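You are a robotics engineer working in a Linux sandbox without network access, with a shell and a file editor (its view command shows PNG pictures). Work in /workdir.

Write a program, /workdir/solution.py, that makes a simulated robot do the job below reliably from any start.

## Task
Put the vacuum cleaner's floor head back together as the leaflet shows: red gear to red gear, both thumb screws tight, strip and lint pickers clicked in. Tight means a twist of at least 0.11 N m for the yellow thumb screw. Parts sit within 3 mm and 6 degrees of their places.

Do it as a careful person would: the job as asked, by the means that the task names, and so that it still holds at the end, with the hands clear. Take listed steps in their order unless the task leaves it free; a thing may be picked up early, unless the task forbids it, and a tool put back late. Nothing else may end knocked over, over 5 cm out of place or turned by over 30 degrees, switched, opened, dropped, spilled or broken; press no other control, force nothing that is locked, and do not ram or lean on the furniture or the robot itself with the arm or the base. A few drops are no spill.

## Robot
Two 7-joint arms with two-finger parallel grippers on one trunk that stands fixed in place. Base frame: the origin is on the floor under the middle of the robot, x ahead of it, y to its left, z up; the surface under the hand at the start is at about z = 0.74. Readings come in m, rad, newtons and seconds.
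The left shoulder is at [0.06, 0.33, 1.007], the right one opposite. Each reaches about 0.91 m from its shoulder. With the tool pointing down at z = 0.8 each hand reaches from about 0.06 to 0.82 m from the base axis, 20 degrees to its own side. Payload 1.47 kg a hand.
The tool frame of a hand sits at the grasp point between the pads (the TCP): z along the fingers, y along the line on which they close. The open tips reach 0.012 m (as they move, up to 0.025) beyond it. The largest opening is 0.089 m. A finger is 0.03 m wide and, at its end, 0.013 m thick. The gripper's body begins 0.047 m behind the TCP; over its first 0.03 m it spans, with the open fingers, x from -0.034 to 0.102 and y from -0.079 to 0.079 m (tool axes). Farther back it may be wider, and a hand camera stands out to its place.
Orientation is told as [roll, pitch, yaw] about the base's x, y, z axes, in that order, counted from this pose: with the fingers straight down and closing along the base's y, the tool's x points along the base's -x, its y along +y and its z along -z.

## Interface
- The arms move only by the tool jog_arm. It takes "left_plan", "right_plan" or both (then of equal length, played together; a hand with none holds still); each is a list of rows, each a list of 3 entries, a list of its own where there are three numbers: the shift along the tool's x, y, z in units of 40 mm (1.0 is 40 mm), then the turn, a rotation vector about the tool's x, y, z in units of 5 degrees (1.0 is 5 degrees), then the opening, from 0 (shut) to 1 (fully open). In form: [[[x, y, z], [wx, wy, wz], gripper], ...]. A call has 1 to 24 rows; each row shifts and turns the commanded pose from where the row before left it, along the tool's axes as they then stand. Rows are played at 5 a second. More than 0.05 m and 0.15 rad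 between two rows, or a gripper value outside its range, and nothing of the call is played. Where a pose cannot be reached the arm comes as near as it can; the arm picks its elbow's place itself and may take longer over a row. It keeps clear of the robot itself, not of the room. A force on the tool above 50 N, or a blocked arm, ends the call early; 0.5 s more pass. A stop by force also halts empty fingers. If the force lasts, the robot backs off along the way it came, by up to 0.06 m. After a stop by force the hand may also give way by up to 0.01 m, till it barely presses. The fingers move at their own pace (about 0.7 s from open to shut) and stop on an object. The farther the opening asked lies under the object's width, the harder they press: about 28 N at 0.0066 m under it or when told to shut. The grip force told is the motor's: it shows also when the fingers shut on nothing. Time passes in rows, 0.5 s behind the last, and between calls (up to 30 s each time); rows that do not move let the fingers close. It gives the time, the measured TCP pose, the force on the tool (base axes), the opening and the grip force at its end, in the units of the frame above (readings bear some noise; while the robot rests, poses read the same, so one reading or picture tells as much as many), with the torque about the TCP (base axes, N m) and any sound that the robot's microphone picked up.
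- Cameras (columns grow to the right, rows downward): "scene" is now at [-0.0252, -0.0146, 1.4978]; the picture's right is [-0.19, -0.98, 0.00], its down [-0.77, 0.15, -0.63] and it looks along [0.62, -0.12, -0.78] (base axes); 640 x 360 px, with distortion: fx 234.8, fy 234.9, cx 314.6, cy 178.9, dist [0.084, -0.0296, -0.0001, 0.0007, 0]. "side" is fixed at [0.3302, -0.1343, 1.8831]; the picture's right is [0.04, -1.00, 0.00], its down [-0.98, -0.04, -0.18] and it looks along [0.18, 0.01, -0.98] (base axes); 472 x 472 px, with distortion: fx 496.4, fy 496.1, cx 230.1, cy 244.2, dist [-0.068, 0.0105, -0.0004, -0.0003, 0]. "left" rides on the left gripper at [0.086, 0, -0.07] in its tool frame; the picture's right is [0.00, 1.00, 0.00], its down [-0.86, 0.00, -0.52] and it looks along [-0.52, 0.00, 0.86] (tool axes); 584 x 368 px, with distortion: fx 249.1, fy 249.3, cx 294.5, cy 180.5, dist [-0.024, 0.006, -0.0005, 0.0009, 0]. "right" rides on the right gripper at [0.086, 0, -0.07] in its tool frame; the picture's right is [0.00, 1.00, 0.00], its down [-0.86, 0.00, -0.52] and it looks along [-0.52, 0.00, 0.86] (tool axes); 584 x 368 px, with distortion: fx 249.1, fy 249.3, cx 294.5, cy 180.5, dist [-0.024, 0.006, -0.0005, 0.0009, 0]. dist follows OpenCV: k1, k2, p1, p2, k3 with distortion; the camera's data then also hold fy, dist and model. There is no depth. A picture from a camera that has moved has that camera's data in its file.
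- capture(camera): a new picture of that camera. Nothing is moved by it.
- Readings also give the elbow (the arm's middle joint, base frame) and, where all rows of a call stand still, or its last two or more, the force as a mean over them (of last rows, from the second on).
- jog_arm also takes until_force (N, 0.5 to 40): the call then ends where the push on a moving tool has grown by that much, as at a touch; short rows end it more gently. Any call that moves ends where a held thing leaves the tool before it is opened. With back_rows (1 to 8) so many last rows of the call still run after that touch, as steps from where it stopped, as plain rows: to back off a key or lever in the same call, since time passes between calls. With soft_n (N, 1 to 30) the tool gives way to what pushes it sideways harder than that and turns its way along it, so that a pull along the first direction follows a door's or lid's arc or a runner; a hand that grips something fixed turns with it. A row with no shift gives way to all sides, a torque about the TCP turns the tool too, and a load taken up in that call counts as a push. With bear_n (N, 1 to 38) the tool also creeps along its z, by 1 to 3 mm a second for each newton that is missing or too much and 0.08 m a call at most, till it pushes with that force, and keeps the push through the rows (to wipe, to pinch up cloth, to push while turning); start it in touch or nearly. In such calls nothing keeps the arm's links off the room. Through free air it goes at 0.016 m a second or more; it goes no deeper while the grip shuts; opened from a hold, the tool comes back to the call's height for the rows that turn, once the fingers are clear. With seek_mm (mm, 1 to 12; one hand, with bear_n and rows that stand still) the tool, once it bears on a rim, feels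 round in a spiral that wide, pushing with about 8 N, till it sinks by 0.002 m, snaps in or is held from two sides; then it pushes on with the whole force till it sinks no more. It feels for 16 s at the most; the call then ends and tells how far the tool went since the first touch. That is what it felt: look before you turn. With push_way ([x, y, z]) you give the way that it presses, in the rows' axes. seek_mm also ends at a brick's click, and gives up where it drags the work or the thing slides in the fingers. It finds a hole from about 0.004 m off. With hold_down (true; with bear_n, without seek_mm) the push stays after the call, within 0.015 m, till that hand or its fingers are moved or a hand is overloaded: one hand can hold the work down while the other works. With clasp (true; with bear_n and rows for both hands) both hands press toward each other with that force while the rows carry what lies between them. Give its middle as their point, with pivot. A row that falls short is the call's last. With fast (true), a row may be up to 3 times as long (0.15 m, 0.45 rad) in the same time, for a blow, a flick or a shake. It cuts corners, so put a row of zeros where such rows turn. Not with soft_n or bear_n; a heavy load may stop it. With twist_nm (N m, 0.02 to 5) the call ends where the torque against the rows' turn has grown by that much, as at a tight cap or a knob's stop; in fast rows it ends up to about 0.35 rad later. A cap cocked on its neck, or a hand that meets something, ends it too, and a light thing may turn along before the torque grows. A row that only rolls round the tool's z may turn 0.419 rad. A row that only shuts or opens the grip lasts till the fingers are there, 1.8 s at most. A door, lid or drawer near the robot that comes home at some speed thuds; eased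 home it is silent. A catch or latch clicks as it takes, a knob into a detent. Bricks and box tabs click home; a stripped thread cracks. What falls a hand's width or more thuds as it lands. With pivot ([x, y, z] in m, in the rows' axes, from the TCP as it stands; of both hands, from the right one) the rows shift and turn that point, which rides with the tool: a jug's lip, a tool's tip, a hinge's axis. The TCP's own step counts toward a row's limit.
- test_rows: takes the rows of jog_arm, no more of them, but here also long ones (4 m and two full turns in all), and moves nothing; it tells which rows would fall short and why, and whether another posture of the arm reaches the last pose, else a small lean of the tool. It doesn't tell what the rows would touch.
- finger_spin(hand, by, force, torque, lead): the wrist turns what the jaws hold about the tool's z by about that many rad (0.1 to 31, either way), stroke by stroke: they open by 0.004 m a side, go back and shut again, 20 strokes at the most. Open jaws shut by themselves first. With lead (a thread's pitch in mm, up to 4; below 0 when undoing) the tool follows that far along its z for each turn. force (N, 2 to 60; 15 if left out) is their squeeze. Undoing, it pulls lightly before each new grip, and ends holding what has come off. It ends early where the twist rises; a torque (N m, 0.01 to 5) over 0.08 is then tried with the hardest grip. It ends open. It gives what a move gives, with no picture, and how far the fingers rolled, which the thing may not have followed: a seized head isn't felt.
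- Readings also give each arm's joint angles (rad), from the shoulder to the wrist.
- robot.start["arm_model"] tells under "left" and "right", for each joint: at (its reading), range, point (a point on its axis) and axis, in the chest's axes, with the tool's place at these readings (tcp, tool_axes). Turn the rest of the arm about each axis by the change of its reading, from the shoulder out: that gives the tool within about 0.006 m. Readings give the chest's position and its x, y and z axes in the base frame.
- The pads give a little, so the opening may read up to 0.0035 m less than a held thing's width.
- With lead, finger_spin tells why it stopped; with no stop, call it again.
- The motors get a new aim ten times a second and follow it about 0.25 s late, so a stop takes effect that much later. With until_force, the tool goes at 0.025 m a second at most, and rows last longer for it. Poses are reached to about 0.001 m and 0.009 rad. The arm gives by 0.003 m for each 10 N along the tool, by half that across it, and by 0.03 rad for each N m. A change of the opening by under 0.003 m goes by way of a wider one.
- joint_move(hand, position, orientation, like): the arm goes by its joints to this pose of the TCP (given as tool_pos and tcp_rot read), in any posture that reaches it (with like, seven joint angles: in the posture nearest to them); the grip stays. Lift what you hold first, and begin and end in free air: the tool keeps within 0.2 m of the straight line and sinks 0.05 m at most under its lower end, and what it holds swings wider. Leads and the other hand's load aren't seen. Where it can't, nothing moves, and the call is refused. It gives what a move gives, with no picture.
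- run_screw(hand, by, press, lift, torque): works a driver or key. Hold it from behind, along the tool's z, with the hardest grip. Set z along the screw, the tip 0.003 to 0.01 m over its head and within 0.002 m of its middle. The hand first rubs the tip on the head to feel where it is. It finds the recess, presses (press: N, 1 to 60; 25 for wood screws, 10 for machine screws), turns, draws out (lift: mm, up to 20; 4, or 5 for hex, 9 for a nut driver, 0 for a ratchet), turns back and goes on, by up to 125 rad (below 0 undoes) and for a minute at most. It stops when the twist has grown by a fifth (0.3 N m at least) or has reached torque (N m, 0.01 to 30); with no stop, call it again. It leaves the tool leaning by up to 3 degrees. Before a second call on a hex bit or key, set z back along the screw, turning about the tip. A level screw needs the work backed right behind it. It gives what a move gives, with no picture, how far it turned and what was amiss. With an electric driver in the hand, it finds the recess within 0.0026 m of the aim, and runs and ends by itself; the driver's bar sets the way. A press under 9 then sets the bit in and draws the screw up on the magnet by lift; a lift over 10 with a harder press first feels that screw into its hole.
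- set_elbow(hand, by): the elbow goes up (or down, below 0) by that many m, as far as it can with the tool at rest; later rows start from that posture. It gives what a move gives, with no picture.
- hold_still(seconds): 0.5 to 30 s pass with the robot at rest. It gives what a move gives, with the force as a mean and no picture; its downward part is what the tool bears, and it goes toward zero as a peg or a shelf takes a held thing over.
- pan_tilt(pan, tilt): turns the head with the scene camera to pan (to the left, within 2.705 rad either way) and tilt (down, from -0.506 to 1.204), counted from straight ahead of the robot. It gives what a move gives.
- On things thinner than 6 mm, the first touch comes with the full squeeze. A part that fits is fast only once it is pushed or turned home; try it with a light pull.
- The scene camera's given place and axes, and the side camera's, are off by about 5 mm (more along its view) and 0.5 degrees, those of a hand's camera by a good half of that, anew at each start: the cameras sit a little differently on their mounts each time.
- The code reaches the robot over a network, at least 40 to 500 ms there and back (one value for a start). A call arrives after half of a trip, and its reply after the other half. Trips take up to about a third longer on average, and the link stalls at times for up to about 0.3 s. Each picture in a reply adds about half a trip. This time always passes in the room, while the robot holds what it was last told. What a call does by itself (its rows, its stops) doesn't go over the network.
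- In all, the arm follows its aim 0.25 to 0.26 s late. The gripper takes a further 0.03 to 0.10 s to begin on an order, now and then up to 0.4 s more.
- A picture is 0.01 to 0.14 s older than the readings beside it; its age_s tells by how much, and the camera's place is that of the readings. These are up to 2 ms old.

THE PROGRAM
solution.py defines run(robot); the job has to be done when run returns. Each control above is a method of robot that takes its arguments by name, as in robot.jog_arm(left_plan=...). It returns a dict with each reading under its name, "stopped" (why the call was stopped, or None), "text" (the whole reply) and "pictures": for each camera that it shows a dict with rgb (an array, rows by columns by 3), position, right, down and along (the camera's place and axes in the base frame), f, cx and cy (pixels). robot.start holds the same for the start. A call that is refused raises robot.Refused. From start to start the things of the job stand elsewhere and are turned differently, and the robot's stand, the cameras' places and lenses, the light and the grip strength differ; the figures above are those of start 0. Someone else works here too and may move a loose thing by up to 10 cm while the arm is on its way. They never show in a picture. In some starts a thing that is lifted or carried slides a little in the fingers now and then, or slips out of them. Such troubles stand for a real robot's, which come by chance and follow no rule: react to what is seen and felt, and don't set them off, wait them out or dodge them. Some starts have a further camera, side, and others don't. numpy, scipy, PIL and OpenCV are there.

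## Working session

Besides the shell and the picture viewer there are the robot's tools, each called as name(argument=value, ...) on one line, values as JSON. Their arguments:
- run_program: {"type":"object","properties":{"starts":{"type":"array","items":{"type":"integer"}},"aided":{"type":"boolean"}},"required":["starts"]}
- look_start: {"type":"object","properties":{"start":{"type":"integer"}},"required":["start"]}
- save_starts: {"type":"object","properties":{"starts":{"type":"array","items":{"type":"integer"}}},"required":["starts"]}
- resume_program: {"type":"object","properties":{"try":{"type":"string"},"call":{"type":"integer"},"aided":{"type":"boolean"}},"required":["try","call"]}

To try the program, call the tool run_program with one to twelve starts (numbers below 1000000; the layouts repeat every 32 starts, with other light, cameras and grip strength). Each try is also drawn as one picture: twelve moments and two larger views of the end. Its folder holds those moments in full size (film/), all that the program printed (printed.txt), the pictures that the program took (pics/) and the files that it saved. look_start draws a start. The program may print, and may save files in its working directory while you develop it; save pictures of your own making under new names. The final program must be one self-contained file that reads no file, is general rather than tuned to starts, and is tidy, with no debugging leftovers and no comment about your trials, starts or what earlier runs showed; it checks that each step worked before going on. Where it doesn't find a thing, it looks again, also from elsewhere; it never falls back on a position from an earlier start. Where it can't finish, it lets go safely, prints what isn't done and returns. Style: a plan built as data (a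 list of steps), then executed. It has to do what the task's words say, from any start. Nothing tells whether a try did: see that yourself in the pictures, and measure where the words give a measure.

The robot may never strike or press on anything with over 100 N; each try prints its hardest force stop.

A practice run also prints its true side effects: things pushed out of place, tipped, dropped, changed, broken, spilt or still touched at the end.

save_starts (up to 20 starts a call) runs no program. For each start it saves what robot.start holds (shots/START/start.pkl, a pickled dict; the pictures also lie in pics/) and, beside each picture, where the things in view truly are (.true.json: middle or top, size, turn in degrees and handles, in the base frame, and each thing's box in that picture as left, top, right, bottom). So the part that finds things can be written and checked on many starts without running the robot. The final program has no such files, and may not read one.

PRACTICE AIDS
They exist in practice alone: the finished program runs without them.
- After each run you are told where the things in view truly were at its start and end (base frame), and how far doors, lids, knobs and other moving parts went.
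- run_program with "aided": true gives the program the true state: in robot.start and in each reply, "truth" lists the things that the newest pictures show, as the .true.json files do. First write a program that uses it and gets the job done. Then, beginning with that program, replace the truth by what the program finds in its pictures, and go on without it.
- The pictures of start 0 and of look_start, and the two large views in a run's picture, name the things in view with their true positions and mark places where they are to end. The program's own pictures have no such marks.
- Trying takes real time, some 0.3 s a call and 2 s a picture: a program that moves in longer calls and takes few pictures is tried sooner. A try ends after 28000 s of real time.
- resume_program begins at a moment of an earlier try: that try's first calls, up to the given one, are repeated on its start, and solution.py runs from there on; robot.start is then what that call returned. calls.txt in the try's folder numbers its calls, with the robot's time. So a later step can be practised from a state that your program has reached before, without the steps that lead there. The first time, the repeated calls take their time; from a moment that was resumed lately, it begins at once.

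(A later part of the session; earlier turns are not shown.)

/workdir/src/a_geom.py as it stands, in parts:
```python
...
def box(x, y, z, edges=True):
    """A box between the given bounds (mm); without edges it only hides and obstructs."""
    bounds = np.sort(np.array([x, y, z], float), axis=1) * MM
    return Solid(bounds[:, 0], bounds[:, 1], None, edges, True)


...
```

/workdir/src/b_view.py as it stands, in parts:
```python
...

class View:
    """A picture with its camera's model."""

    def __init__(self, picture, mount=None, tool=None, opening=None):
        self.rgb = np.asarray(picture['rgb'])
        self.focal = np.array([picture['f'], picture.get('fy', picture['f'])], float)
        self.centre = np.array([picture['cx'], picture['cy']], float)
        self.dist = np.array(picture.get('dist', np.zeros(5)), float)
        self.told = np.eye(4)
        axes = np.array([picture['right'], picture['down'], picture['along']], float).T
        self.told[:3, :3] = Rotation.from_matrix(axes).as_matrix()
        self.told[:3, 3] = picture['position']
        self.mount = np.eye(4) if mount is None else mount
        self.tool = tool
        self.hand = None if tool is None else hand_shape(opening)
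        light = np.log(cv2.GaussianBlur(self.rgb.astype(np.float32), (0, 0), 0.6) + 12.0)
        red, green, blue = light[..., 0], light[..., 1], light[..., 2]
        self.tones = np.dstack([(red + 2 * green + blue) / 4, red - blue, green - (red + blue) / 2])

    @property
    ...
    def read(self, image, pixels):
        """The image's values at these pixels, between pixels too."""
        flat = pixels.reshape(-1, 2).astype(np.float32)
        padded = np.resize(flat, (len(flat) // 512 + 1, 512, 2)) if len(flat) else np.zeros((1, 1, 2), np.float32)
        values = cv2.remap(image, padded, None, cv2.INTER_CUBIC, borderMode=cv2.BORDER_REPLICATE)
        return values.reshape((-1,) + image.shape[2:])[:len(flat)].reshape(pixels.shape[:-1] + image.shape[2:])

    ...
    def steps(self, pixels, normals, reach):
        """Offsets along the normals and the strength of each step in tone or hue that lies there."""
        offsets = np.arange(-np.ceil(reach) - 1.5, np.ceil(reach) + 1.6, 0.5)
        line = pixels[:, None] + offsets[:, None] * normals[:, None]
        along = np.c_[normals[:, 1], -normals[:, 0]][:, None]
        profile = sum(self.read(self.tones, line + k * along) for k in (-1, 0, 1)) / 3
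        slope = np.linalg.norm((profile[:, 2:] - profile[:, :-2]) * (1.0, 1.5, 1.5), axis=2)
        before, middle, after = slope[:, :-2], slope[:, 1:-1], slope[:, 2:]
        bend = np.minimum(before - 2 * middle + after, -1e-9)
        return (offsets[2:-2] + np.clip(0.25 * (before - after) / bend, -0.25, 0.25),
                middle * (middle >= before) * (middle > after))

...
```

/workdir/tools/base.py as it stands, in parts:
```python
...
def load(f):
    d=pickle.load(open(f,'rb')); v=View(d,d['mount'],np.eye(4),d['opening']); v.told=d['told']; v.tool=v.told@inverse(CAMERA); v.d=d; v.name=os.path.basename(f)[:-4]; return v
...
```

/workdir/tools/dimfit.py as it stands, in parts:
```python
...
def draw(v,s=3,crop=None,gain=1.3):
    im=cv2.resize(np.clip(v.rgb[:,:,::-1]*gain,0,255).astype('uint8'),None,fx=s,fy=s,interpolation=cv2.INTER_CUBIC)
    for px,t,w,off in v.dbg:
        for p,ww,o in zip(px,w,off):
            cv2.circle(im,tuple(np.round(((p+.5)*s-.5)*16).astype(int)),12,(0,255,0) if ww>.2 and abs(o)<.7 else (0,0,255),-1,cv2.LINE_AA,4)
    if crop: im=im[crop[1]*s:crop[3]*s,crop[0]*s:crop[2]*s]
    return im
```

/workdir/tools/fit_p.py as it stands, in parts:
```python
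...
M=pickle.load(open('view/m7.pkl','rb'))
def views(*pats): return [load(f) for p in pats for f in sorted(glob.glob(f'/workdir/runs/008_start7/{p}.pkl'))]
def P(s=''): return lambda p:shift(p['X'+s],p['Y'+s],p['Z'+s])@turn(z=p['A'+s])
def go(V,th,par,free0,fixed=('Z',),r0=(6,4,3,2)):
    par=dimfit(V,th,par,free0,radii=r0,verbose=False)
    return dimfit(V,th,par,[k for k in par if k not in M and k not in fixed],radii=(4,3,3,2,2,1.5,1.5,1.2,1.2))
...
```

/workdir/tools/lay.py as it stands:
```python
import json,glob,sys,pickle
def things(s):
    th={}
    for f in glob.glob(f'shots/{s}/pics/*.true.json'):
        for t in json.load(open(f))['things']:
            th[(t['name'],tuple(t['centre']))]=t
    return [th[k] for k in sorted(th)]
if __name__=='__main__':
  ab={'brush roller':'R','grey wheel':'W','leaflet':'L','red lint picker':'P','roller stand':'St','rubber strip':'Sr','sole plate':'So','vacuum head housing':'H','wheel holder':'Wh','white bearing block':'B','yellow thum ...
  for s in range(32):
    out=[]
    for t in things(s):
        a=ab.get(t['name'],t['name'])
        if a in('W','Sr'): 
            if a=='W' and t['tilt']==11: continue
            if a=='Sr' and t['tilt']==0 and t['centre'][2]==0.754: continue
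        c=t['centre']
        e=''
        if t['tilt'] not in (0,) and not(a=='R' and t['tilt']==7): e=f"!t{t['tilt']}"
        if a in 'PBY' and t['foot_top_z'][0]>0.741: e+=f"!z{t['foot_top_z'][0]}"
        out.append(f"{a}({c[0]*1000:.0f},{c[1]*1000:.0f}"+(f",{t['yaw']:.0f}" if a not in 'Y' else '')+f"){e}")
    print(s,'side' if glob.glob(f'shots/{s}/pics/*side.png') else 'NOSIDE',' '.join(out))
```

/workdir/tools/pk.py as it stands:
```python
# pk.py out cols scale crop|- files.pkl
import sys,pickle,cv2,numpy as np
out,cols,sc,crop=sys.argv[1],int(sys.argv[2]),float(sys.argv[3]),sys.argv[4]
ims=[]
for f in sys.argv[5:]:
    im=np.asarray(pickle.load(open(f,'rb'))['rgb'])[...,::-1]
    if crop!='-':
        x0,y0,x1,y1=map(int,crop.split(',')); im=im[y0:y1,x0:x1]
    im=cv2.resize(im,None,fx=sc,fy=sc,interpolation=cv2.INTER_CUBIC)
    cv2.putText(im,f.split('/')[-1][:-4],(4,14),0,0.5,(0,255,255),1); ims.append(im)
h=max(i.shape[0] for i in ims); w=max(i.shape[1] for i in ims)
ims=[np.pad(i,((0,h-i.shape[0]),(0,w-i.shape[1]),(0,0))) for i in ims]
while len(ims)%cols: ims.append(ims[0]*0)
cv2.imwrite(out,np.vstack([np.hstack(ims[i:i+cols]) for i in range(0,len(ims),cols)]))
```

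```bash
cd /workdir
python3 - <<'E'
import sys,json; sys.path.insert(0,'tools'); import lay,numpy as np
print([t for t in lay.things(19) if t['name']=='leaflet'])
print(json.load(open('shots/19/pics/000_scene.true.json')).keys())
E
python3 tools/lay.py | cut -c1-260
```

```text
[{'name': 'leaflet', 'centre': [0.839, -0.221, 0.873], 'size': [0.42, 0.193, 0.265], 'yaw': -91.0, 'tilt': 0, 'foot_top_z': [0.74, 1.005], 'box': [-2, 248, 232, 372]}]
dict_keys(['time_s', 'things'])
0 side R(771,-135,-93) L(961,-184,-90) P(501,102,-30) P(565,174,-32) St(749,-134,-93) So(590,-524,-166) H(542,-121,-85) Wh(677,119,-90) B(437,83,114) B(543,271,-138) Y(599,238) Y(765,102)
1 side R(557,-169,-88) L(729,-137,-88) P(226,-25,79) P(318,138,-54) St(535,-170,-88) So(390,-488,29) H(359,-160,-89) Wh(427,151,-92) B(453,266,-36) B(652,181,143) Y(374,84)!z0.745 Y(536,128)
2 side R(770,-147,-89) P(564,150,122) P(623,171,124) St(749,-147,-89) So(584,-519,58) H(556,-150,-87) Wh(735,127,-91) B(493,19,-109) B(762,265,-81) Y(529,284) Y(611,112)
3 side R(712,-197,-92) P(409,-25,48) P(454,137,-88) St(691,-197,-92) So(598,-532,-63) H(516,-200,-89) Wh(605,70,-90) B(545,238,-27) B(707,-7,-95) Y(483,-12) Y(779,109)
4 side R(717,-277,-89) P(439,7,-93) P(489,-43,37) St(696,-278,-89) So(551,-582,-29) H(500,-246,-93) Wh(589,5,-96) B(387,24,178) B(474,23,35) Y(704,-60) Y(799,0)
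5 side R(761,-131,-96) P(475,135,50) P(706,178,78) So(615,-497,-150) H(533,-177,-82) Wh(613,125,-95) B(463,199,164) B(771,163,-25) Y(541,261) Y(586,254)
6 side R(696,-215,-87) P(470,35,-40) P(712,15,-44) St(674,-216,-87) So(476,-534,-105) H(490,-209,95) Wh(605,70,-90) B(682,172,-113) B(695,83,-53) Y(482,84) Y(560,33)!t4!z0.746
7 side R(731,-90,91)!t169 P(320,-19,94) P(409,124,-177) St(645,-154,-85) So(524,-445,163) H(459,-116,-91) Wh(580,139,-98) B(344,252,27) B(492,160,25) Y(426,317) Y(457,91)
8 side R(782,-127,-91) L(923,-242,-91) P(455,53,-131) P(650,23,164) St(760,-127,-91) So(610,-464,-48) H(553,-149,-90) Wh(632,154,-108) B(475,214,-19) B(810,55,-128) Y(506,24) Y(742,138)
9 side R(658,-169,-85) P(348,-18,102) P(587,70,93) St(636,-170,-85) So(507,-556,52) H(456,-237,-89) Wh(506,37,-86) B(545,141,71) B(646,211,117) Y(392,6) Y(644,107)
10 side R(725,-292,-87) P(666,185,140) P(716,143,-96) So(601,-529,-1) H(489,-247,-93) Wh(496,54,-96) B(378,46,-157) B(538,226,20) Y(469,-60) Y(644,53)
11 side R(770,-182,-85) P(510,-2,153) P(552,42,23) So(647,-525,121) H(549,-191,-94) Wh(679,65,-88) B(699,194,120) B(795,45,152) Y(537,131) Y(810,119)
12 side R(655,-33,-83) P(371,223,100) P(392,385,86) St(634,-35,-83) So(502,-411,109) H(435,-50,87) Wh(473,272,-85) B(313,204,56) B(642,235,-78) Y(438,146) Y(697,307)
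13 side R(755,-179,-92) P(499,29,-24) P(776,76,-9) So(576,-524,-16) H(540,-195,-98) Wh(618,72,-111) B(679,205,50) B(829,-43,175) Y(457,150) Y(519,193)
14 side R(764,-89,-90) P(456,138,168) P(672,242,-122) St(742,-89,-90) So(571,-480,75) H(571,-115,-90) Wh(566,132,-66) B(434,2,170) B(510,301,-74) Y(507,251) Y(745,101)
15 side R(671,-174,-85) L(827,-128,-88) P(395,190,118) P(479,131,-60) St(649,-176,-85) So(521,-536,-55) H(462,-179,-89) Wh(575,76,-87) B(323,-181,-161) B(360,40,-67) Y(420,5) Y(670,43)
16 side R(584,-312,-177) P(444,84,-72) P(523,170,60) St(688,-150,-89) So(605,-528,-12) H(490,-122,-79) Wh(605,120,-90) B(505,96,-73) B(637,285,-123) Y(464,277) Y(711,48)
17 side R(723,-68,-89) P(432,101,164) P(482,264,-6) St(701,-68,-89) So(617,-454,-25) H(488,-108,-98) Wh(629,175,-87) B(426,238,79) B(559,321,-113) Y(478,110) Y(720,223)
18 side R(811,-92,-95) P(616,46,-13) P(802,200,-129) So(703,-413,-1) H(597,-153,-83) B(583,115,-148) B(669,34,178) Y(503,200) Y(588,165)
19 side R(668,-258,-94) L(839,-221,-91) P(396,-42,-110) P(421,147,82) St(647,-256,-94) So(510,-580,29) H(455,-247,-90) Wh(501,18,-81) B(345,14,-50) B(611,61,95) Y(318,-195) Y(627,-57)
20 side R(720,-167,-89) P(669,238,-93) P(736,147,-71) St(698,-167,-89) So(623,-446,-175) H(522,-125,88) Wh(615,106,-93) B(455,176,-71) B(727,86,140) Y(461,121) Y(524,205)
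21 side R(761,-121,-92) P(464,33,-100) P(601,250,-86) So(670,-470,83) H(555,-150,-90) Wh(694,111,-94) B(495,107,58) B(577,46,-126) Y(663,249) Y(809,165)
22 side R(775,-187,-92) P(422,88,-10) P(564,86,52) St(753,-187,-92) So(595,-511,102) H(519,-136,119) Wh(655,120,-90) B(633,266,-32) B(841,39,-151) Y(551,146) Y(735,103)
23 side R(704,-70,-100) P(494,262,-107) P(743,137,-142) St(682,-66,-100) So(608,-468,82) H(476,-88,-91) Wh(612,173,-97) B(431,221,117) B(636,304,-116) Y(490,160) Y(709,196)
24 side R(700,-56,-88) P(401,298,154) P(701,205,4) St(679,-57,-88) So(518,-383,-25) H(489,-52,-93) Wh(597,273,-88) B(386,178,-136) B(432,123,-98) Y(497,126) Y(625,129)
25 side R(762,-41,-93) P(482,113,-159) P(559,119,-5) St(740,-40,-93) So(626,-425,-46) H(562,-68,-91) Wh(651,229,-101) B(480,189,-103) B(507,328,176) Y(414,196) Y(764,207)
26 side R(772,-95,-89) P(440,75,-98) P(766,221,-80) St(751,-96,-89) So(628,-450,55) H(555,-100,-90) Wh(623,153,-95) B(495,157,160) B(497,95,135) Y(716,301) Y(751,98)
27 side R(840,-30,89)!t139 P(438,116,-42) P(457,265,-58) St(742,-75,-85) So(577,-413,-118) H(560,-71,-89) Wh(655,170,-90) B(525,248,-39) B(749,153,1) Y(467,164) Y(523,180)
28 side R(764,-189,-86) P(493,116,-58) P(591,249,57) So(546,-473,89) H(543,-168,-88) Wh(678,86,-94) B(476,276,132) B(557,108,-124) Y(728,218) Y(771,97)
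29 side R(757,-150,-90) P(502,122,96) P(533,48,-138) St(735,-150,-90) So(639,-488,-105) H(569,-153,-89) Wh(644,126,-90) B(586,249,89) B(637,302,-17) Y(461,39) Y(747,182)
30 side R(671,-185,-89) P(420,29,84) P(450,195,52) St(649,-186,-89) So(523,-539,78) H(460,-203,-88) Wh(542,66,-59) B(335,68,-25) B(415,90,-101) Y(328,-151) Y(373,146)
31 side R(723,-96,-86) P(439,237,-45) P(499,291,-125) St(702,-98,-86) So(566,-428,-10) H(492,-115,-96) Wh(628,176,-92) B(407,103,135) B(532,166,96) Y(484,341) Y(534,106)
```

```bash
cd /workdir && python3 tools/pk.py view/a.png 3 4 220,170,370,300 runs/012_start4/P0_pre.pkl runs/012_start4/P0_held.pkl runs/012_start4/P0_over.pkl runs/012_start4/P0_in.pkl runs/012_start4/P0_after.pkl runs/012_start19/P0_in.pkl runs/012_start4/T_held.pkl runs/012_start4/T_over.pkl runs/012_start4/T_after.pkl
```

```text
(no output)
```

View /workdir/view/a.png

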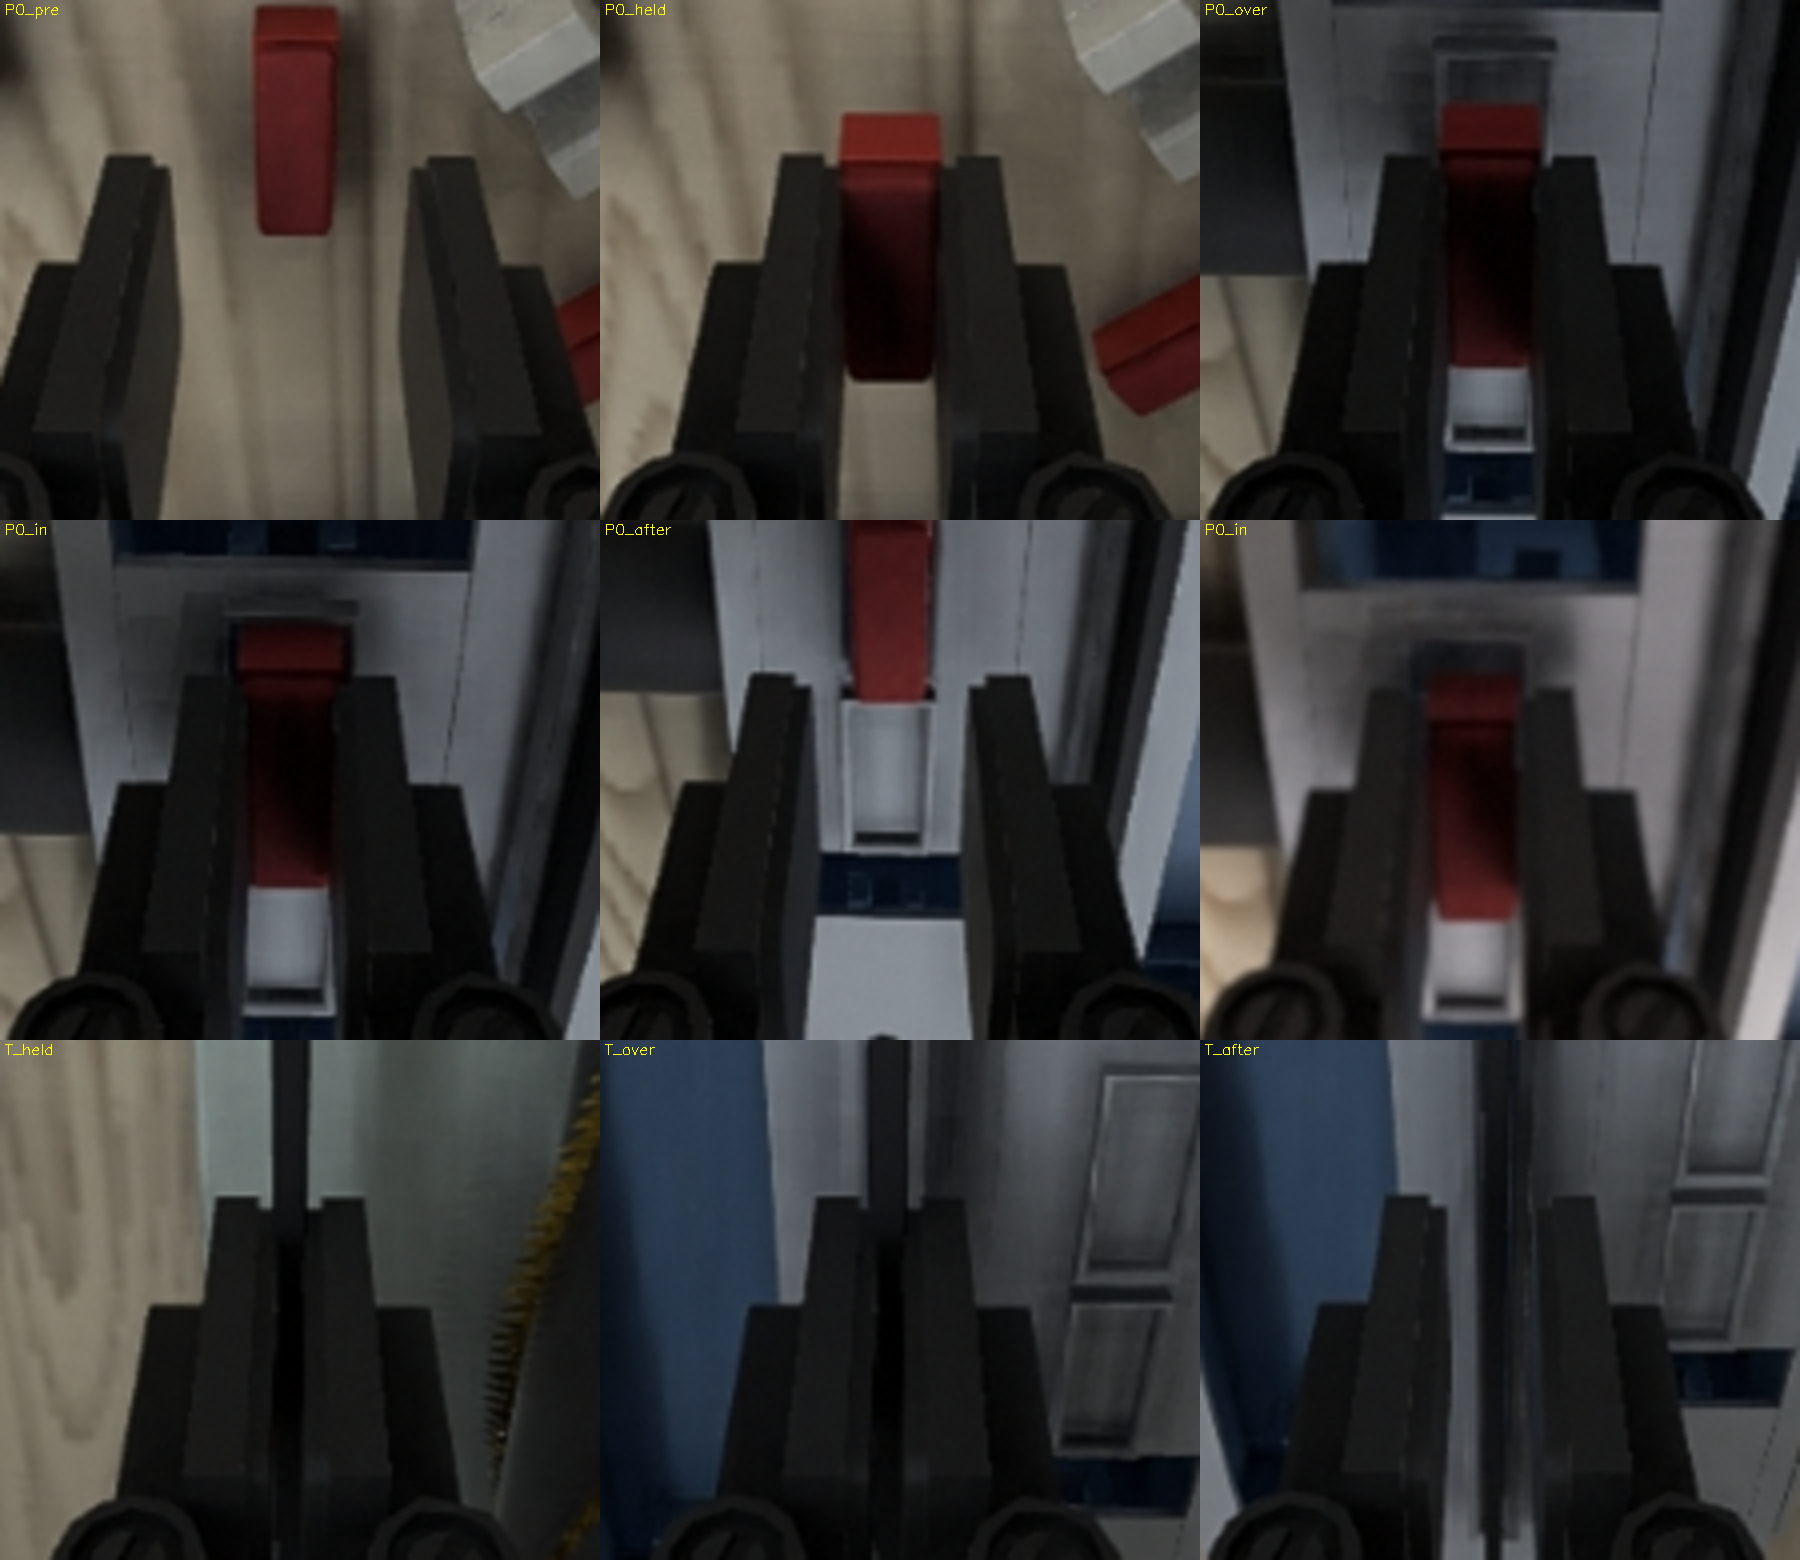

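```bash
cd /workdir && cat tools/dimfit.py; sed -n 1,60p tools/fit_p.py | cut -c1-220; ls runs/008_start7/*.pkl | xargs -n1 basename | tr '\n' ' '
```

```text
import sys,pickle,numpy as np,cv2
exec(open('/workdir/src/a_geom.py').read()+open('/workdir/src/b_view.py').read())
from scipy.spatial.transform import Rotation as Rot
def load(f,hand=None,mount=None):
    d=pickle.load(open(f,'rb')); r=d['read']
    if hand is None: hand=min(('left','right'),key=lambda h:np.linalg.norm(np.array(r[h+'_tool_pos'])-d['position']))
    T=np.eye(4); T[:3,:3]=Rot.from_euler('xyz',r[hand+'_tcp_rot']).as_matrix()@np.diag([-1,1,-1.]); T[:3,3]=r[hand+'_tool_pos']
    v=View(d,mount,T,r[hand+'_grip_width']*1e3); v.name=f.split('/')[-1][:-4]; v.side=hand; v.read_=r
    return v
def P6(x): return pose(np.array(x[:3])*MM,np.radians(x[3:6]))
def dimfit(views,things,par,free,radii=(6,4,3,2,1.5,1.2,1.2,1.2),prior={},verbose=True):
    """things: list of (solids_fn(par), pose_fn(par), pitch); mounts par['mr*'],par['ml*']"""
    par=dict(par); par0=dict(par)
    def mount(p,v): return P6([p.get('m'+v.side[0]+str(i),0) for i in range(6)])
    for rad in radii:
        obs=[]
        shapes=[Shape(f(par),pit) for f,_,pit in things]; poses=[g(par) for _,g,_ in things]
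        for v in views:
            v.mount=mount(par,v); v.dbg=[]
            for k,(sh,T) in enumerate(zip(shapes,poses)):
                eye=apply(inverse(T),v.camera[:3,3]); idx,un,tg=sh.samples(eye); pts=sh.middle[idx]+un*sh.half[idx]
                ok=~sh.hides(pts,eye)&v.clear(apply(T,pts),[(s,t) for j,(s,t) in enumerate(zip(shapes,poses)) if j!=k])
                idx,un,tg,pts=idx[ok],un[ok],tg[ok],pts[ok]
                if len(pts)==0: continue
                px=v.project(apply(T,pts)); al=v.project(apply(T,pts+1e-4*tg))-px; al/=np.linalg.norm(al,axis=1)[:,None]+1e-12; n=np.c_[-al[:,1],al[:,0]]
                off,st=v.nearest_steps(px,n,rad); w=np.clip((st-0.015)/0.08,0,1)
                obs.append((v,k,idx,un,px+off[:,None]*n,n,w)); v.dbg.append((px,px+off[:,None]*n,w,off))
        W=np.concatenate([o[-1] for o in obs])
        def res(p):
            G=[]
            for f,g,_ in things:
                so=f(p); G.append((np.array([(s.low+s.high)/2 for s in so]),np.array([(s.high-s.low)/2 for s in so]),g(p)))
            out=[]
            for v,k,idx,un,tgt,n,w in obs:
                m,h,T=G[k]; c=apply(inverse(v.told@mount(p,v))@T,m[idx]+un*h[idx])
                px=(v.pixels(c)-v.centre)*(1+p.get('foc'+v.side[0],0)/100)+v.centre
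                out.append(((px-tgt)*n).sum(1))
            return np.concatenate(out)
        r0=res(par); J=np.array([(res({**par,k:par[k]+0.01})-r0)/0.01 for k in free]).T
        dx=np.zeros(len(free)); pw=np.array([1/prior.get(k,3.0)**2 for k in free])*0.3; d0=np.array([par[k]-par0[k] for k in free])
        for it in range(8):
            r=r0+J@dx; w=W/(1+(r/max(0.3,rad/5))**2)
            H=J.T@(J*w[:,None])+np.diag(pw); dx=np.linalg.solve(H,-J.T@(w*r0)-pw*d0)
        for k,d in zip(free,dx): par[k]+=d
    r=r0+J@dx; sd=np.sqrt(np.diag(np.linalg.inv(H)))*0.5
    if verbose:
        print('n',len(r),'med|r|',np.median(np.abs(r[W>0.5])).round(3),'in',(np.abs(r[W>.5])<0.7).mean().round(2))
        print(', '.join(f'{k}={par[k]:.2f}'+(f'(±{s:.1f})' if s>0.15 else '') for k,s in zip(free,sd)))
    return par
def draw(v,s=3,crop=None,gain=1.3):
    im=cv2.resize(np.clip(v.rgb[:,:,::-1]*gain,0,255).astype('uint8'),None,fx=s,fy=s,interpolation=cv2.INTER_CUBIC)
    for px,t,w,off in v.dbg:
        for p,ww,o in zip(px,w,off):
            cv2.circle(im,tuple(np.round(((p+.5)*s-.5)*16).astype(int)),12,(0,255,0) if ww>.2 and abs(o)<.7 else (0,0,255),-1,cv2.LINE_AA,4)
    if crop: im=im[crop[1]*s:crop[3]*s,crop[0]*s:crop[2]*s]
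    return im
exec(open('/workdir/tools/dimfit.py').read())
import glob
M=pickle.load(open('view/m7.pkl','rb'))
def views(*pats): return [load(f) for p in pats for f in sorted(glob.glob(f'/workdir/runs/008_start7/{p}.pkl'))]
def P(s=''): return lambda p:shift(p['X'+s],p['Y'+s],p['Z'+s])@turn(z=p['A'+s])
def go(V,th,par,free0,fixed=('Z',),r0=(6,4,3,2)):
    par=dimfit(V,th,par,free0,radii=r0,verbose=False)
    return dimfit(V,th,par,[k for k in par if k not in M and k not in fixed],radii=(4,3,3,2,2,1.5,1.5,1.2,1.2))
def plate(p):
    globals().update({'_'+k:v for k,v in p.items()}); z=(_z0,_z1)
    so=[box((-_L,_L),(-_W,_wy0),z),box((-_L,_L),(_wy1,_vy0),z),box((-_L,_L),(_vy1,_W),z),box((-_v0,_v0),(_vy0,_vy1),z),box((-_L,_wx0),(_wy0,_wy1),z),box((_wx1,_L),(_wy0,_wy1),z)]
    so+=tray((-_ca,_ca),(_cy-_cb,_cy+_cb),(_z1,_cz),_cw)
    for s in(-1,1):
        so+=[box((s*_v1,s*_L),(_vy0,_vy1),z),ring(2,(s*_hx,_hy),_hr,_z1),box((s*_L,s*_tx),(-_ty,_ty),(0,_z1))]
        so+=tray((s*_px-_pa,s*_px+_pa),(_py-_pb,_py+_pb),(_z1,_pz),_pw)
        for t in(-1,1): so+=[box((s*_u0,s*_u1),(t*_W,t*_uy),(0,_uz))]
    return so
def stand(p):
    globals().update({'_'+k:v for k,v in p.items()})
    so=[box((-_L,_L),(-_W,_W),(0,_h)),box((_s0,_s1),(_sy-_st,_sy+_st),(_h,_sz))]
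    for s in(-1,1):
        so+=fork((s*_f0,s*_f1),_fy,_fh,_fs,(_h,_fz),_fb)
        so+=[box((s*_c0,s*_c1),(_cy0,_cy1),(_h,_cz))]
    return so
def roller(p):
    globals().update({'_'+k:v for k,v in p.items()})
    return [rod(0,(0,0),_r,(_b0,_b1)),rod(0,(0,0),_gr,(_g0,_g1)),rod(0,(0,0),_cr,(_c0,_b0)),rod(0,(0,0),_cr,(_g1,_c1)),rod(0,(0,0),_r0,(_a0,_c0)),rod(0,(0,0),_r1,(_c1,_a1))]
def holder(p):
    globals().update({'_'+k:v for k,v in p.items()})
    so=[box((-_L,_L),(_y0,_y1),(0,_h))]
    for s in(-1,1):
        so+=[rod(2,(s*_tx,_ty),_tr,(_h,_tz)),ring(2,(s*_tx,_ty),_th,_tz),rod(0,(_wy,_wz),_wr,(s*_wx-_wt,s*_wx+_wt)),rod(0,(_wy,_wz),_ar,(s*_wx-_al,s*_wx+_al)),rod(0,(_wy,_wz),_hr,(s*_wx-_ht,s*_wx+_ht))]
        for t in(-1,1): so+=fork((s*_wx+t*_fi,s*_wx+t*_fo),_wy,_fh,_fs,(_h,_fz),_fb)
    return so
def block(p):
    globals().update({'_'+k:v for k,v in p.items()}); return fork((-_a,_a),0,_b,_s,(0,_h),_u)
def screw(p):
    globals().update({'_'+k:v for k,v in p.items()}); return [rod(2,(0,0),_r,(_u,_h)),rod(2,(0,0),_s,(0,_u))]
def picker(p):
    globals().update({'_'+k:v for k,v in p.items()}); return [box((-_a,_a),(-_b,_b),(0,_u)),box((-_c,_c),(-_d,_d),(_u,_h))]
w=sys.argv[1]; ims=[]
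if 'p' in w:
    V=views('RS*'); par=dict(M,X=524,Y=-445,Z=M['ZR'],A=163,z0=5,z1=8,L=135,W=70,wy0=-60,wy1=-16,wx0=-107,wx1=108,vy0=19,vy1=62.5,v0=45,v1=65,ca=101,cb=2.6,cy=1,cz=18,cw=3,hx=111,hy=41,hr=3.5,tx=138.5,ty=25,px=21,pa=17.5
    go(V,[(plate,P(),3)],par,['X','Y','A'])
    ims+=[draw(V[i],3,(170,70,420,250)) for i in (5,7)]
if 's' in w:
    V=views('RT*'); par=dict(M,X=645,Y=-154,Z=M['ZR'],A=-85,L=140,W=45,h=5,s0=-100,s1=100,sy=-30,st=2,sz=23,f0=112,f1=120,fy=22,fh=10,fs=4,fz=33,fb=26,c0=62,c1=78,cy0=-36,cy1=-33,cz=13)
    go(V,[(stand,P(),3)],par,['X','Y','A'])
    V2=views('RR*','RT0','RT2','RT5'); par=dict(M,X=731,Y=-90,Z=M['ZR']+15,A=91,r=15,b0=-104,b1=92,gr=15,g0=94,g1=104,cr=5.5,c0=-109,c1=109,r0=4,r1=2.5,a0=-122,a1=122)
    go(V2,[(roller,P(),2)],par,['X','Y','A'],('Y',))
    ims+=[draw(V[5],3,(170,70,420,250)),draw(V2[2],3,(170,70,420,250))]
if 'w' in w:
    V=views('LW*'); par=dict(M,X=580,Y=139,Z=M['ZL'],A=-98,L=70,y0=-52,y1=52,h=5,tx=35,ty=-33,tr=8,th=3.3,tz=19,wx=35,wy=24,wz=28,wr=20,wt=6,ar=3,al=13.5,hr=11,ht=7.5,fi=8.7,fo=13.6,fh=8,fs=3.6,fz=31,fb=25)
    go(V,[(holder,P(),2)],par,['X','Y','A'],('Z','Y'),(8,6,4,3))
    ims+=[draw(V[i],3,(170,70,420,250)) for i in (1,2)]
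if 'b' in w:
    for n,f,par in (('B',block,dict(X=344,Y=252,A=27,a=7,b=12,s=4.2,h=29.5,u=19)),('Y',screw,dict(X=426,Y=317,A=0,r=11,u=14,h=25,s=2.5)),('P',picker,dict(X=409,Y=124,A=3,a=17,b=6,u=10,c=16,d=5,h=14))):
        V=views(f'L{n}*'); go(V,[(f,P(),1)],dict(M,Z=M['ZL'],**par),['X','Y'],('Z','A') if n=='Y' else ('Z',),(4,3,2))
        ims+=[np.hstack([draw(v,5,(257,126,332,234)) for v in V[j:j+2]]) for j in (0,2)]
cv2.imwrite('view/a.png',np.vstack([np.hstack(ims[i:i+2]) for i in range(0,len(ims),2)]))
LB0.pkl LB1.pkl LB2.pkl LB3.pkl LH0.pkl LH1.pkl LH2.pkl LH3.pkl LH4.pkl LH5.pkl LP0.pkl LP1.pkl LP2.pkl LP3.pkl LW0.pkl LW1.pkl LW2.pkl LW3.pkl LW4.pkl LY0.pkl LY1.pkl LY2.pkl LY3.pkl RH0.pkl RH1.pkl RH2.pkl RH3.pkl RH4.pkl RH5.pkl RR0.pkl RR1.pkl RR2.pkl RS0.pkl RS1.pkl RS2.pkl RS3.pkl RS4.pkl RSc0.pkl RSc1.pkl RSc2.pkl RSc3.pkl RSc4.pkl RT0.pkl RT1.pkl RT2.pkl RT3.pkl RT4.pkl RT5.pkl 
```

```bash
cd /workdir && sed -i '2s/.*/from scipy.ndimage import grey_dilation\n&/' tools/dimfit.py && cat > tools/t.py <<'E'
exec(open('/workdir/tools/fit_p.py').read().split("w=sys.argv")[0])
import sys
ims=[]
V=views('LP*')
for u in (7,9,11):
  go(V,[(picker,P(),1)],dict(M,Z=M['ZL'],X=409,Y=124,A=3,a=17,b=6,u=u,c=16,d=5.3,h=14),['X','Y'],('Z',),(3,2,1.5))
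ims=[cv2.resize(np.clip(v.rgb[146:214,257:332,::-1]*1.4,0,255).astype('uint8'),None,fx=6,fy=6,interpolation=cv2.INTER_CUBIC) for v in V]
ims2=[draw(v,6,(257,146,332,214)) for v in V]
V=views('LY*')
ims3=[cv2.resize(np.clip(v.rgb[146:214,257:332,::-1]*1.2,0,255).astype('uint8'),None,fx=6,fy=6,interpolation=cv2.INTER_CUBIC) for v in V]
cv2.imwrite('view/a.png',np.vstack([np.hstack(ims),np.hstack(ims2),np.hstack(ims3)]))
E
python3 tools/t.py
```

```text
n 876 med|r| 0.287 in 0.73
X=408.60, Y=123.37, A=3.37, a=16.61, b=5.68, u=10.35, c=16.13, d=5.53, h=13.34
n 876 med|r| 0.286 in 0.72
X=408.60, Y=123.36, A=3.38, a=16.61, b=5.68, u=10.35, c=16.12, d=5.53, h=13.35
n 876 med|r| 0.281 in 0.72
X=408.60, Y=123.36, A=3.38, a=16.61, b=5.68, u=10.35, c=16.13, d=5.53, h=13.34
```

View /workdir/view/a.png

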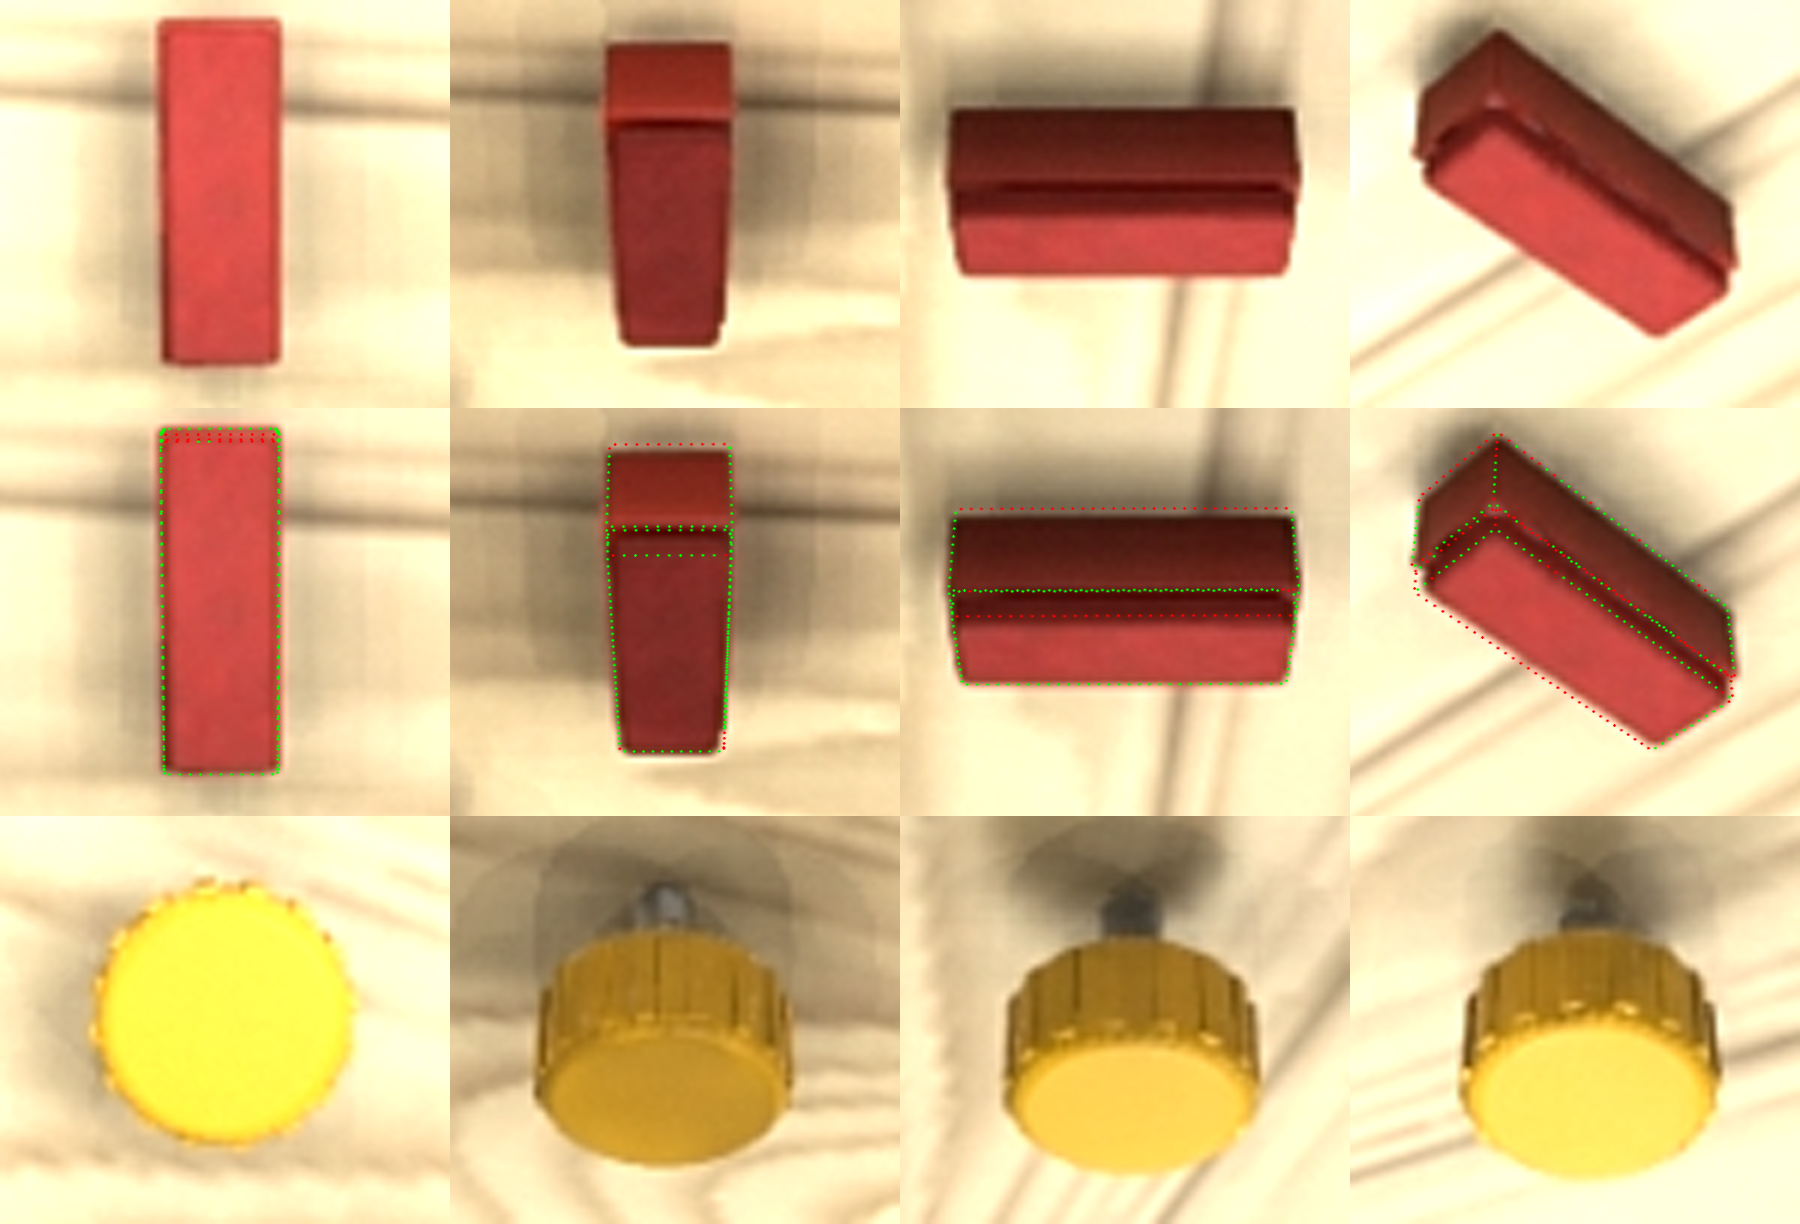

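```bash
cd /workdir && python3 - <<'E'
p='src/b_view.py'; s=open(p).read()
s=s.replace('''        light = np.log(cv2.GaussianBlur(self.rgb.astype(np.float32), (0, 0), 0.6) + 12.0)
        red, green, blue = light[..., 0], light[..., 1], light[..., 2]
        self.tones = np.dstack([(red + 2 * green + blue) / 4, red - blue, green - (red + blue) / 2])
''','''        light = cv2.GaussianBlur(self.rgb.astype(np.float32), (0, 0), 0.6) + 12.0
        self.levels, self.tones = light @ TONES.T, np.log(light) @ TONES.T
''')
s=s.replace('''class View:''','''TONES = np.array([[0.25, 0.5, 0.25], [1, 0, -1], [-0.5, 1, -0.5]], np.float32)   # bright, warm, green


class View:''')
s=s.replace('''sum(self.read(self.tones, line + k * along) for k in (-1, 0, 1)) / 3''','''sum(self.read(self.levels, line + k * along) for k in (-1, 0, 1)) / 3''')
s=s.replace('''                middle * (middle >= before) * (middle > after))''','''                middle * (middle >= before) * (middle > after) / profile[:, 2:-2, 0])''')
open(p,'w').write(s)
E
cat > tools/t.py <<'E'
exec(open('/workdir/tools/fit_p.py').read().split("w=sys.argv")[0])
def picker(p):
    globals().update({'_'+k:v for k,v in p.items()}); return [box((-_a,_a),(-_b,_b),(_z,_u)),box((-_c,_c),(-_d,_d),(_u,_h))]
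V=views('LP*')
go(V,[(picker,P(),1)],dict(M,Z=M['ZL'],X=409,Y=124,A=3,a=17,b=6,z=0,u=11,c=16,d=5.3,h=14),['X','Y'],('Z',),(3,2,1.5))
E
python3 tools/t.py; python3 tools/fit_p.py pswb; cat tools/fit7.py | cut -c1-250; cat tools/fit_h3.py | cut -c1-250
```

```text
n 888 med|r| 0.216 in 0.77
X=408.57, Y=123.32, A=3.37, a=16.82, b=5.88, z=1.11, u=10.48, c=16.43, d=5.70, h=13.39
n 13118 med|r| 0.249 in 0.82
X=523.77, Y=-445.23, A=163.34, z0=7.37, z1=10.09, L=134.80, W=70.37, wy0=-58.53, wy1=-14.52, wx0=-107.42, wx1=107.47, vy0=19.46, vy1=63.49, v0=45.00, v1=65.17, ca=100.81, cb=2.86, cy=2.33, cz=17.84, cw=2.94, hx=110.94, hy=41.42, hr=3.76, tx=138.29, ty=24.98, px=21.35, pa=17.82, pb=6.86, py=41.40, pz=13.16, pw=1.21, u0=86.10, u1=116.27, uy=72.59, uz=8.47
n 3512 med|r| 0.22 in 0.84
X=643.88, Y=-154.24, A=-85.27, L=139.25, W=44.30, h=4.75, s0=-99.78, s1=99.81, sy=-29.34, st=1.91, sz=22.19, f0=111.15, f1=118.83, fy=22.27, fh=8.93, fs=4.49, fz=32.76, fb=26.05, c0=62.15, c1=77.91, cy0=-35.15, cy1=-32.63, cz=11.43
n 1725 med|r| 0.31 in 0.76
X=730.31, Z=756.36, A=91.19, r=14.62, b0=-103.94, b1=92.15, gr=14.58, g0=93.93, g1=103.99, cr=4.64, c0=-109.05, c1=109.14, r0=3.93, r1=1.31, a0=-121.38, a1=122.03(±0.3)
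n 4197 med|r| 0.34 in 0.82
X=579.44, A=-98.36, L=69.30, y0=-50.76, y1=52.19, h=4.40, tx=35.01, ty=-33.17, tr=7.87, th=3.74, tz=20.96, wx=34.94, wy=24.43, wz=28.09, wr=19.92, wt=5.05, ar=2.65, al=12.93, hr=11.02, ht=7.09, fi=8.79, fo=13.57, fh=8.01, fs=3.86, fz=31.02, fb=24.95
n 954 med|r| 0.32 in 0.75
X=343.95, Y=251.30, A=26.60, a=6.89, b=11.77, s=4.70, h=29.67, u=20.03
n 548 med|r| 0.302 in 0.81
X=425.60, Y=315.83, r=11.37, u=14.91, h=23.82, s=2.85
n 883 med|r| 0.261 in 0.71
X=408.41, Y=123.34, A=3.44, a=16.62, b=5.84, u=10.48, c=16.51, d=5.70, h=13.39
__name__='x'
exec(open('/workdir/tools/fit_h.py').read())
par=pickle.load(open('view/h2.pkl','rb')); par['fr']=0
for k in ('fl','H','dz','sz','bz','fz','fb','gz','nz'): par[k]-=1.2
par.update(X=430,Y=-115.5,Z=741,A=-91,**{f'm{s}{i}':0 for s in 'rl' for i in range(6)})
th=[(housing,lambda p:shift(p['X'],p['Y'],p['Z'])@turn(z=p['A']),3)]
out={}
for s in 'RL':
    V=[load(f) for f in sorted(glob.glob(f'/workdir/runs/008_start7/{s}H*.pkl'))]
    p=dimfit(V,th,par,['X','Y','Z','A']+[f'm{s.lower()}{i}' for i in range(6)],radii=(8,6,4,3,2,1.5,1.2))
    out.update({k:p[k] for k in p if k[:2]=='m'+s.lower()}); out['Z'+s]=p['Z']
    print(' cam-tool',np.mean([(v.told@inverse(shift(86.35,0,-70.05)@turn(y=-31.22)@turn(z=90)))[:3,3]-v.tool[:3,3] for v in V],0)*1e3)
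pickle.dump(out,open('view/m7.pkl','wb'))
__name__='x'
exec(open('/workdir/tools/fit_h.py').read())
par=pickle.load(open('view/h2.pkl','rb')); par['fr']=0
V=[load(f) for f in sorted(glob.glob('/workdir/runs/005_start0/H_*.pkl'))]
th=[(housing,lambda p:shift(p['X'],p['Y'],p['Z'])@turn(z=p['A']),2)]
NOM=np.eye(4); NOM[:3,:3]=Rot.from_rotvec(np.radians([-24.5,-24.43,87.52])).as_matrix(); NOM[:3,3]=[.086,0,-.07]
print(NOM.round(4))
for v in V: v.t0=v.told.copy()
for mode in ('cam','tool','mix','toolpos_camrot'):
    for v in V:
        t=v.tool@NOM
        if mode=='cam': v.told=v.t0
        if mode=='tool': v.told=t
        if mode=='mix': v.told=t@pose((inverse(t)@v.t0)[:3,3]/2,turn_of(inverse(t)@v.t0)/2)
        if mode=='toolpos_camrot':
            v.told=v.t0.copy(); v.told[:3,3]=v.tool[:3,3]-v.t0[:3,:3]@inverse(NOM)[:3,3]
    print(mode); p=dimfit(V,th,par,['X','Y','Z','A']+[f'mr{i}' for i in range(6)],radii=(3,2,1.5,1.2))
    D=[]
    for v in V:
        q=dimfit([v],th,p,['X','Y','Z','A'],radii=(1.5,),verbose=False); D.append([q[k]-p[k] for k in 'XYZA'])
    print('  per-view sd',np.std(D,0).round(3))
```

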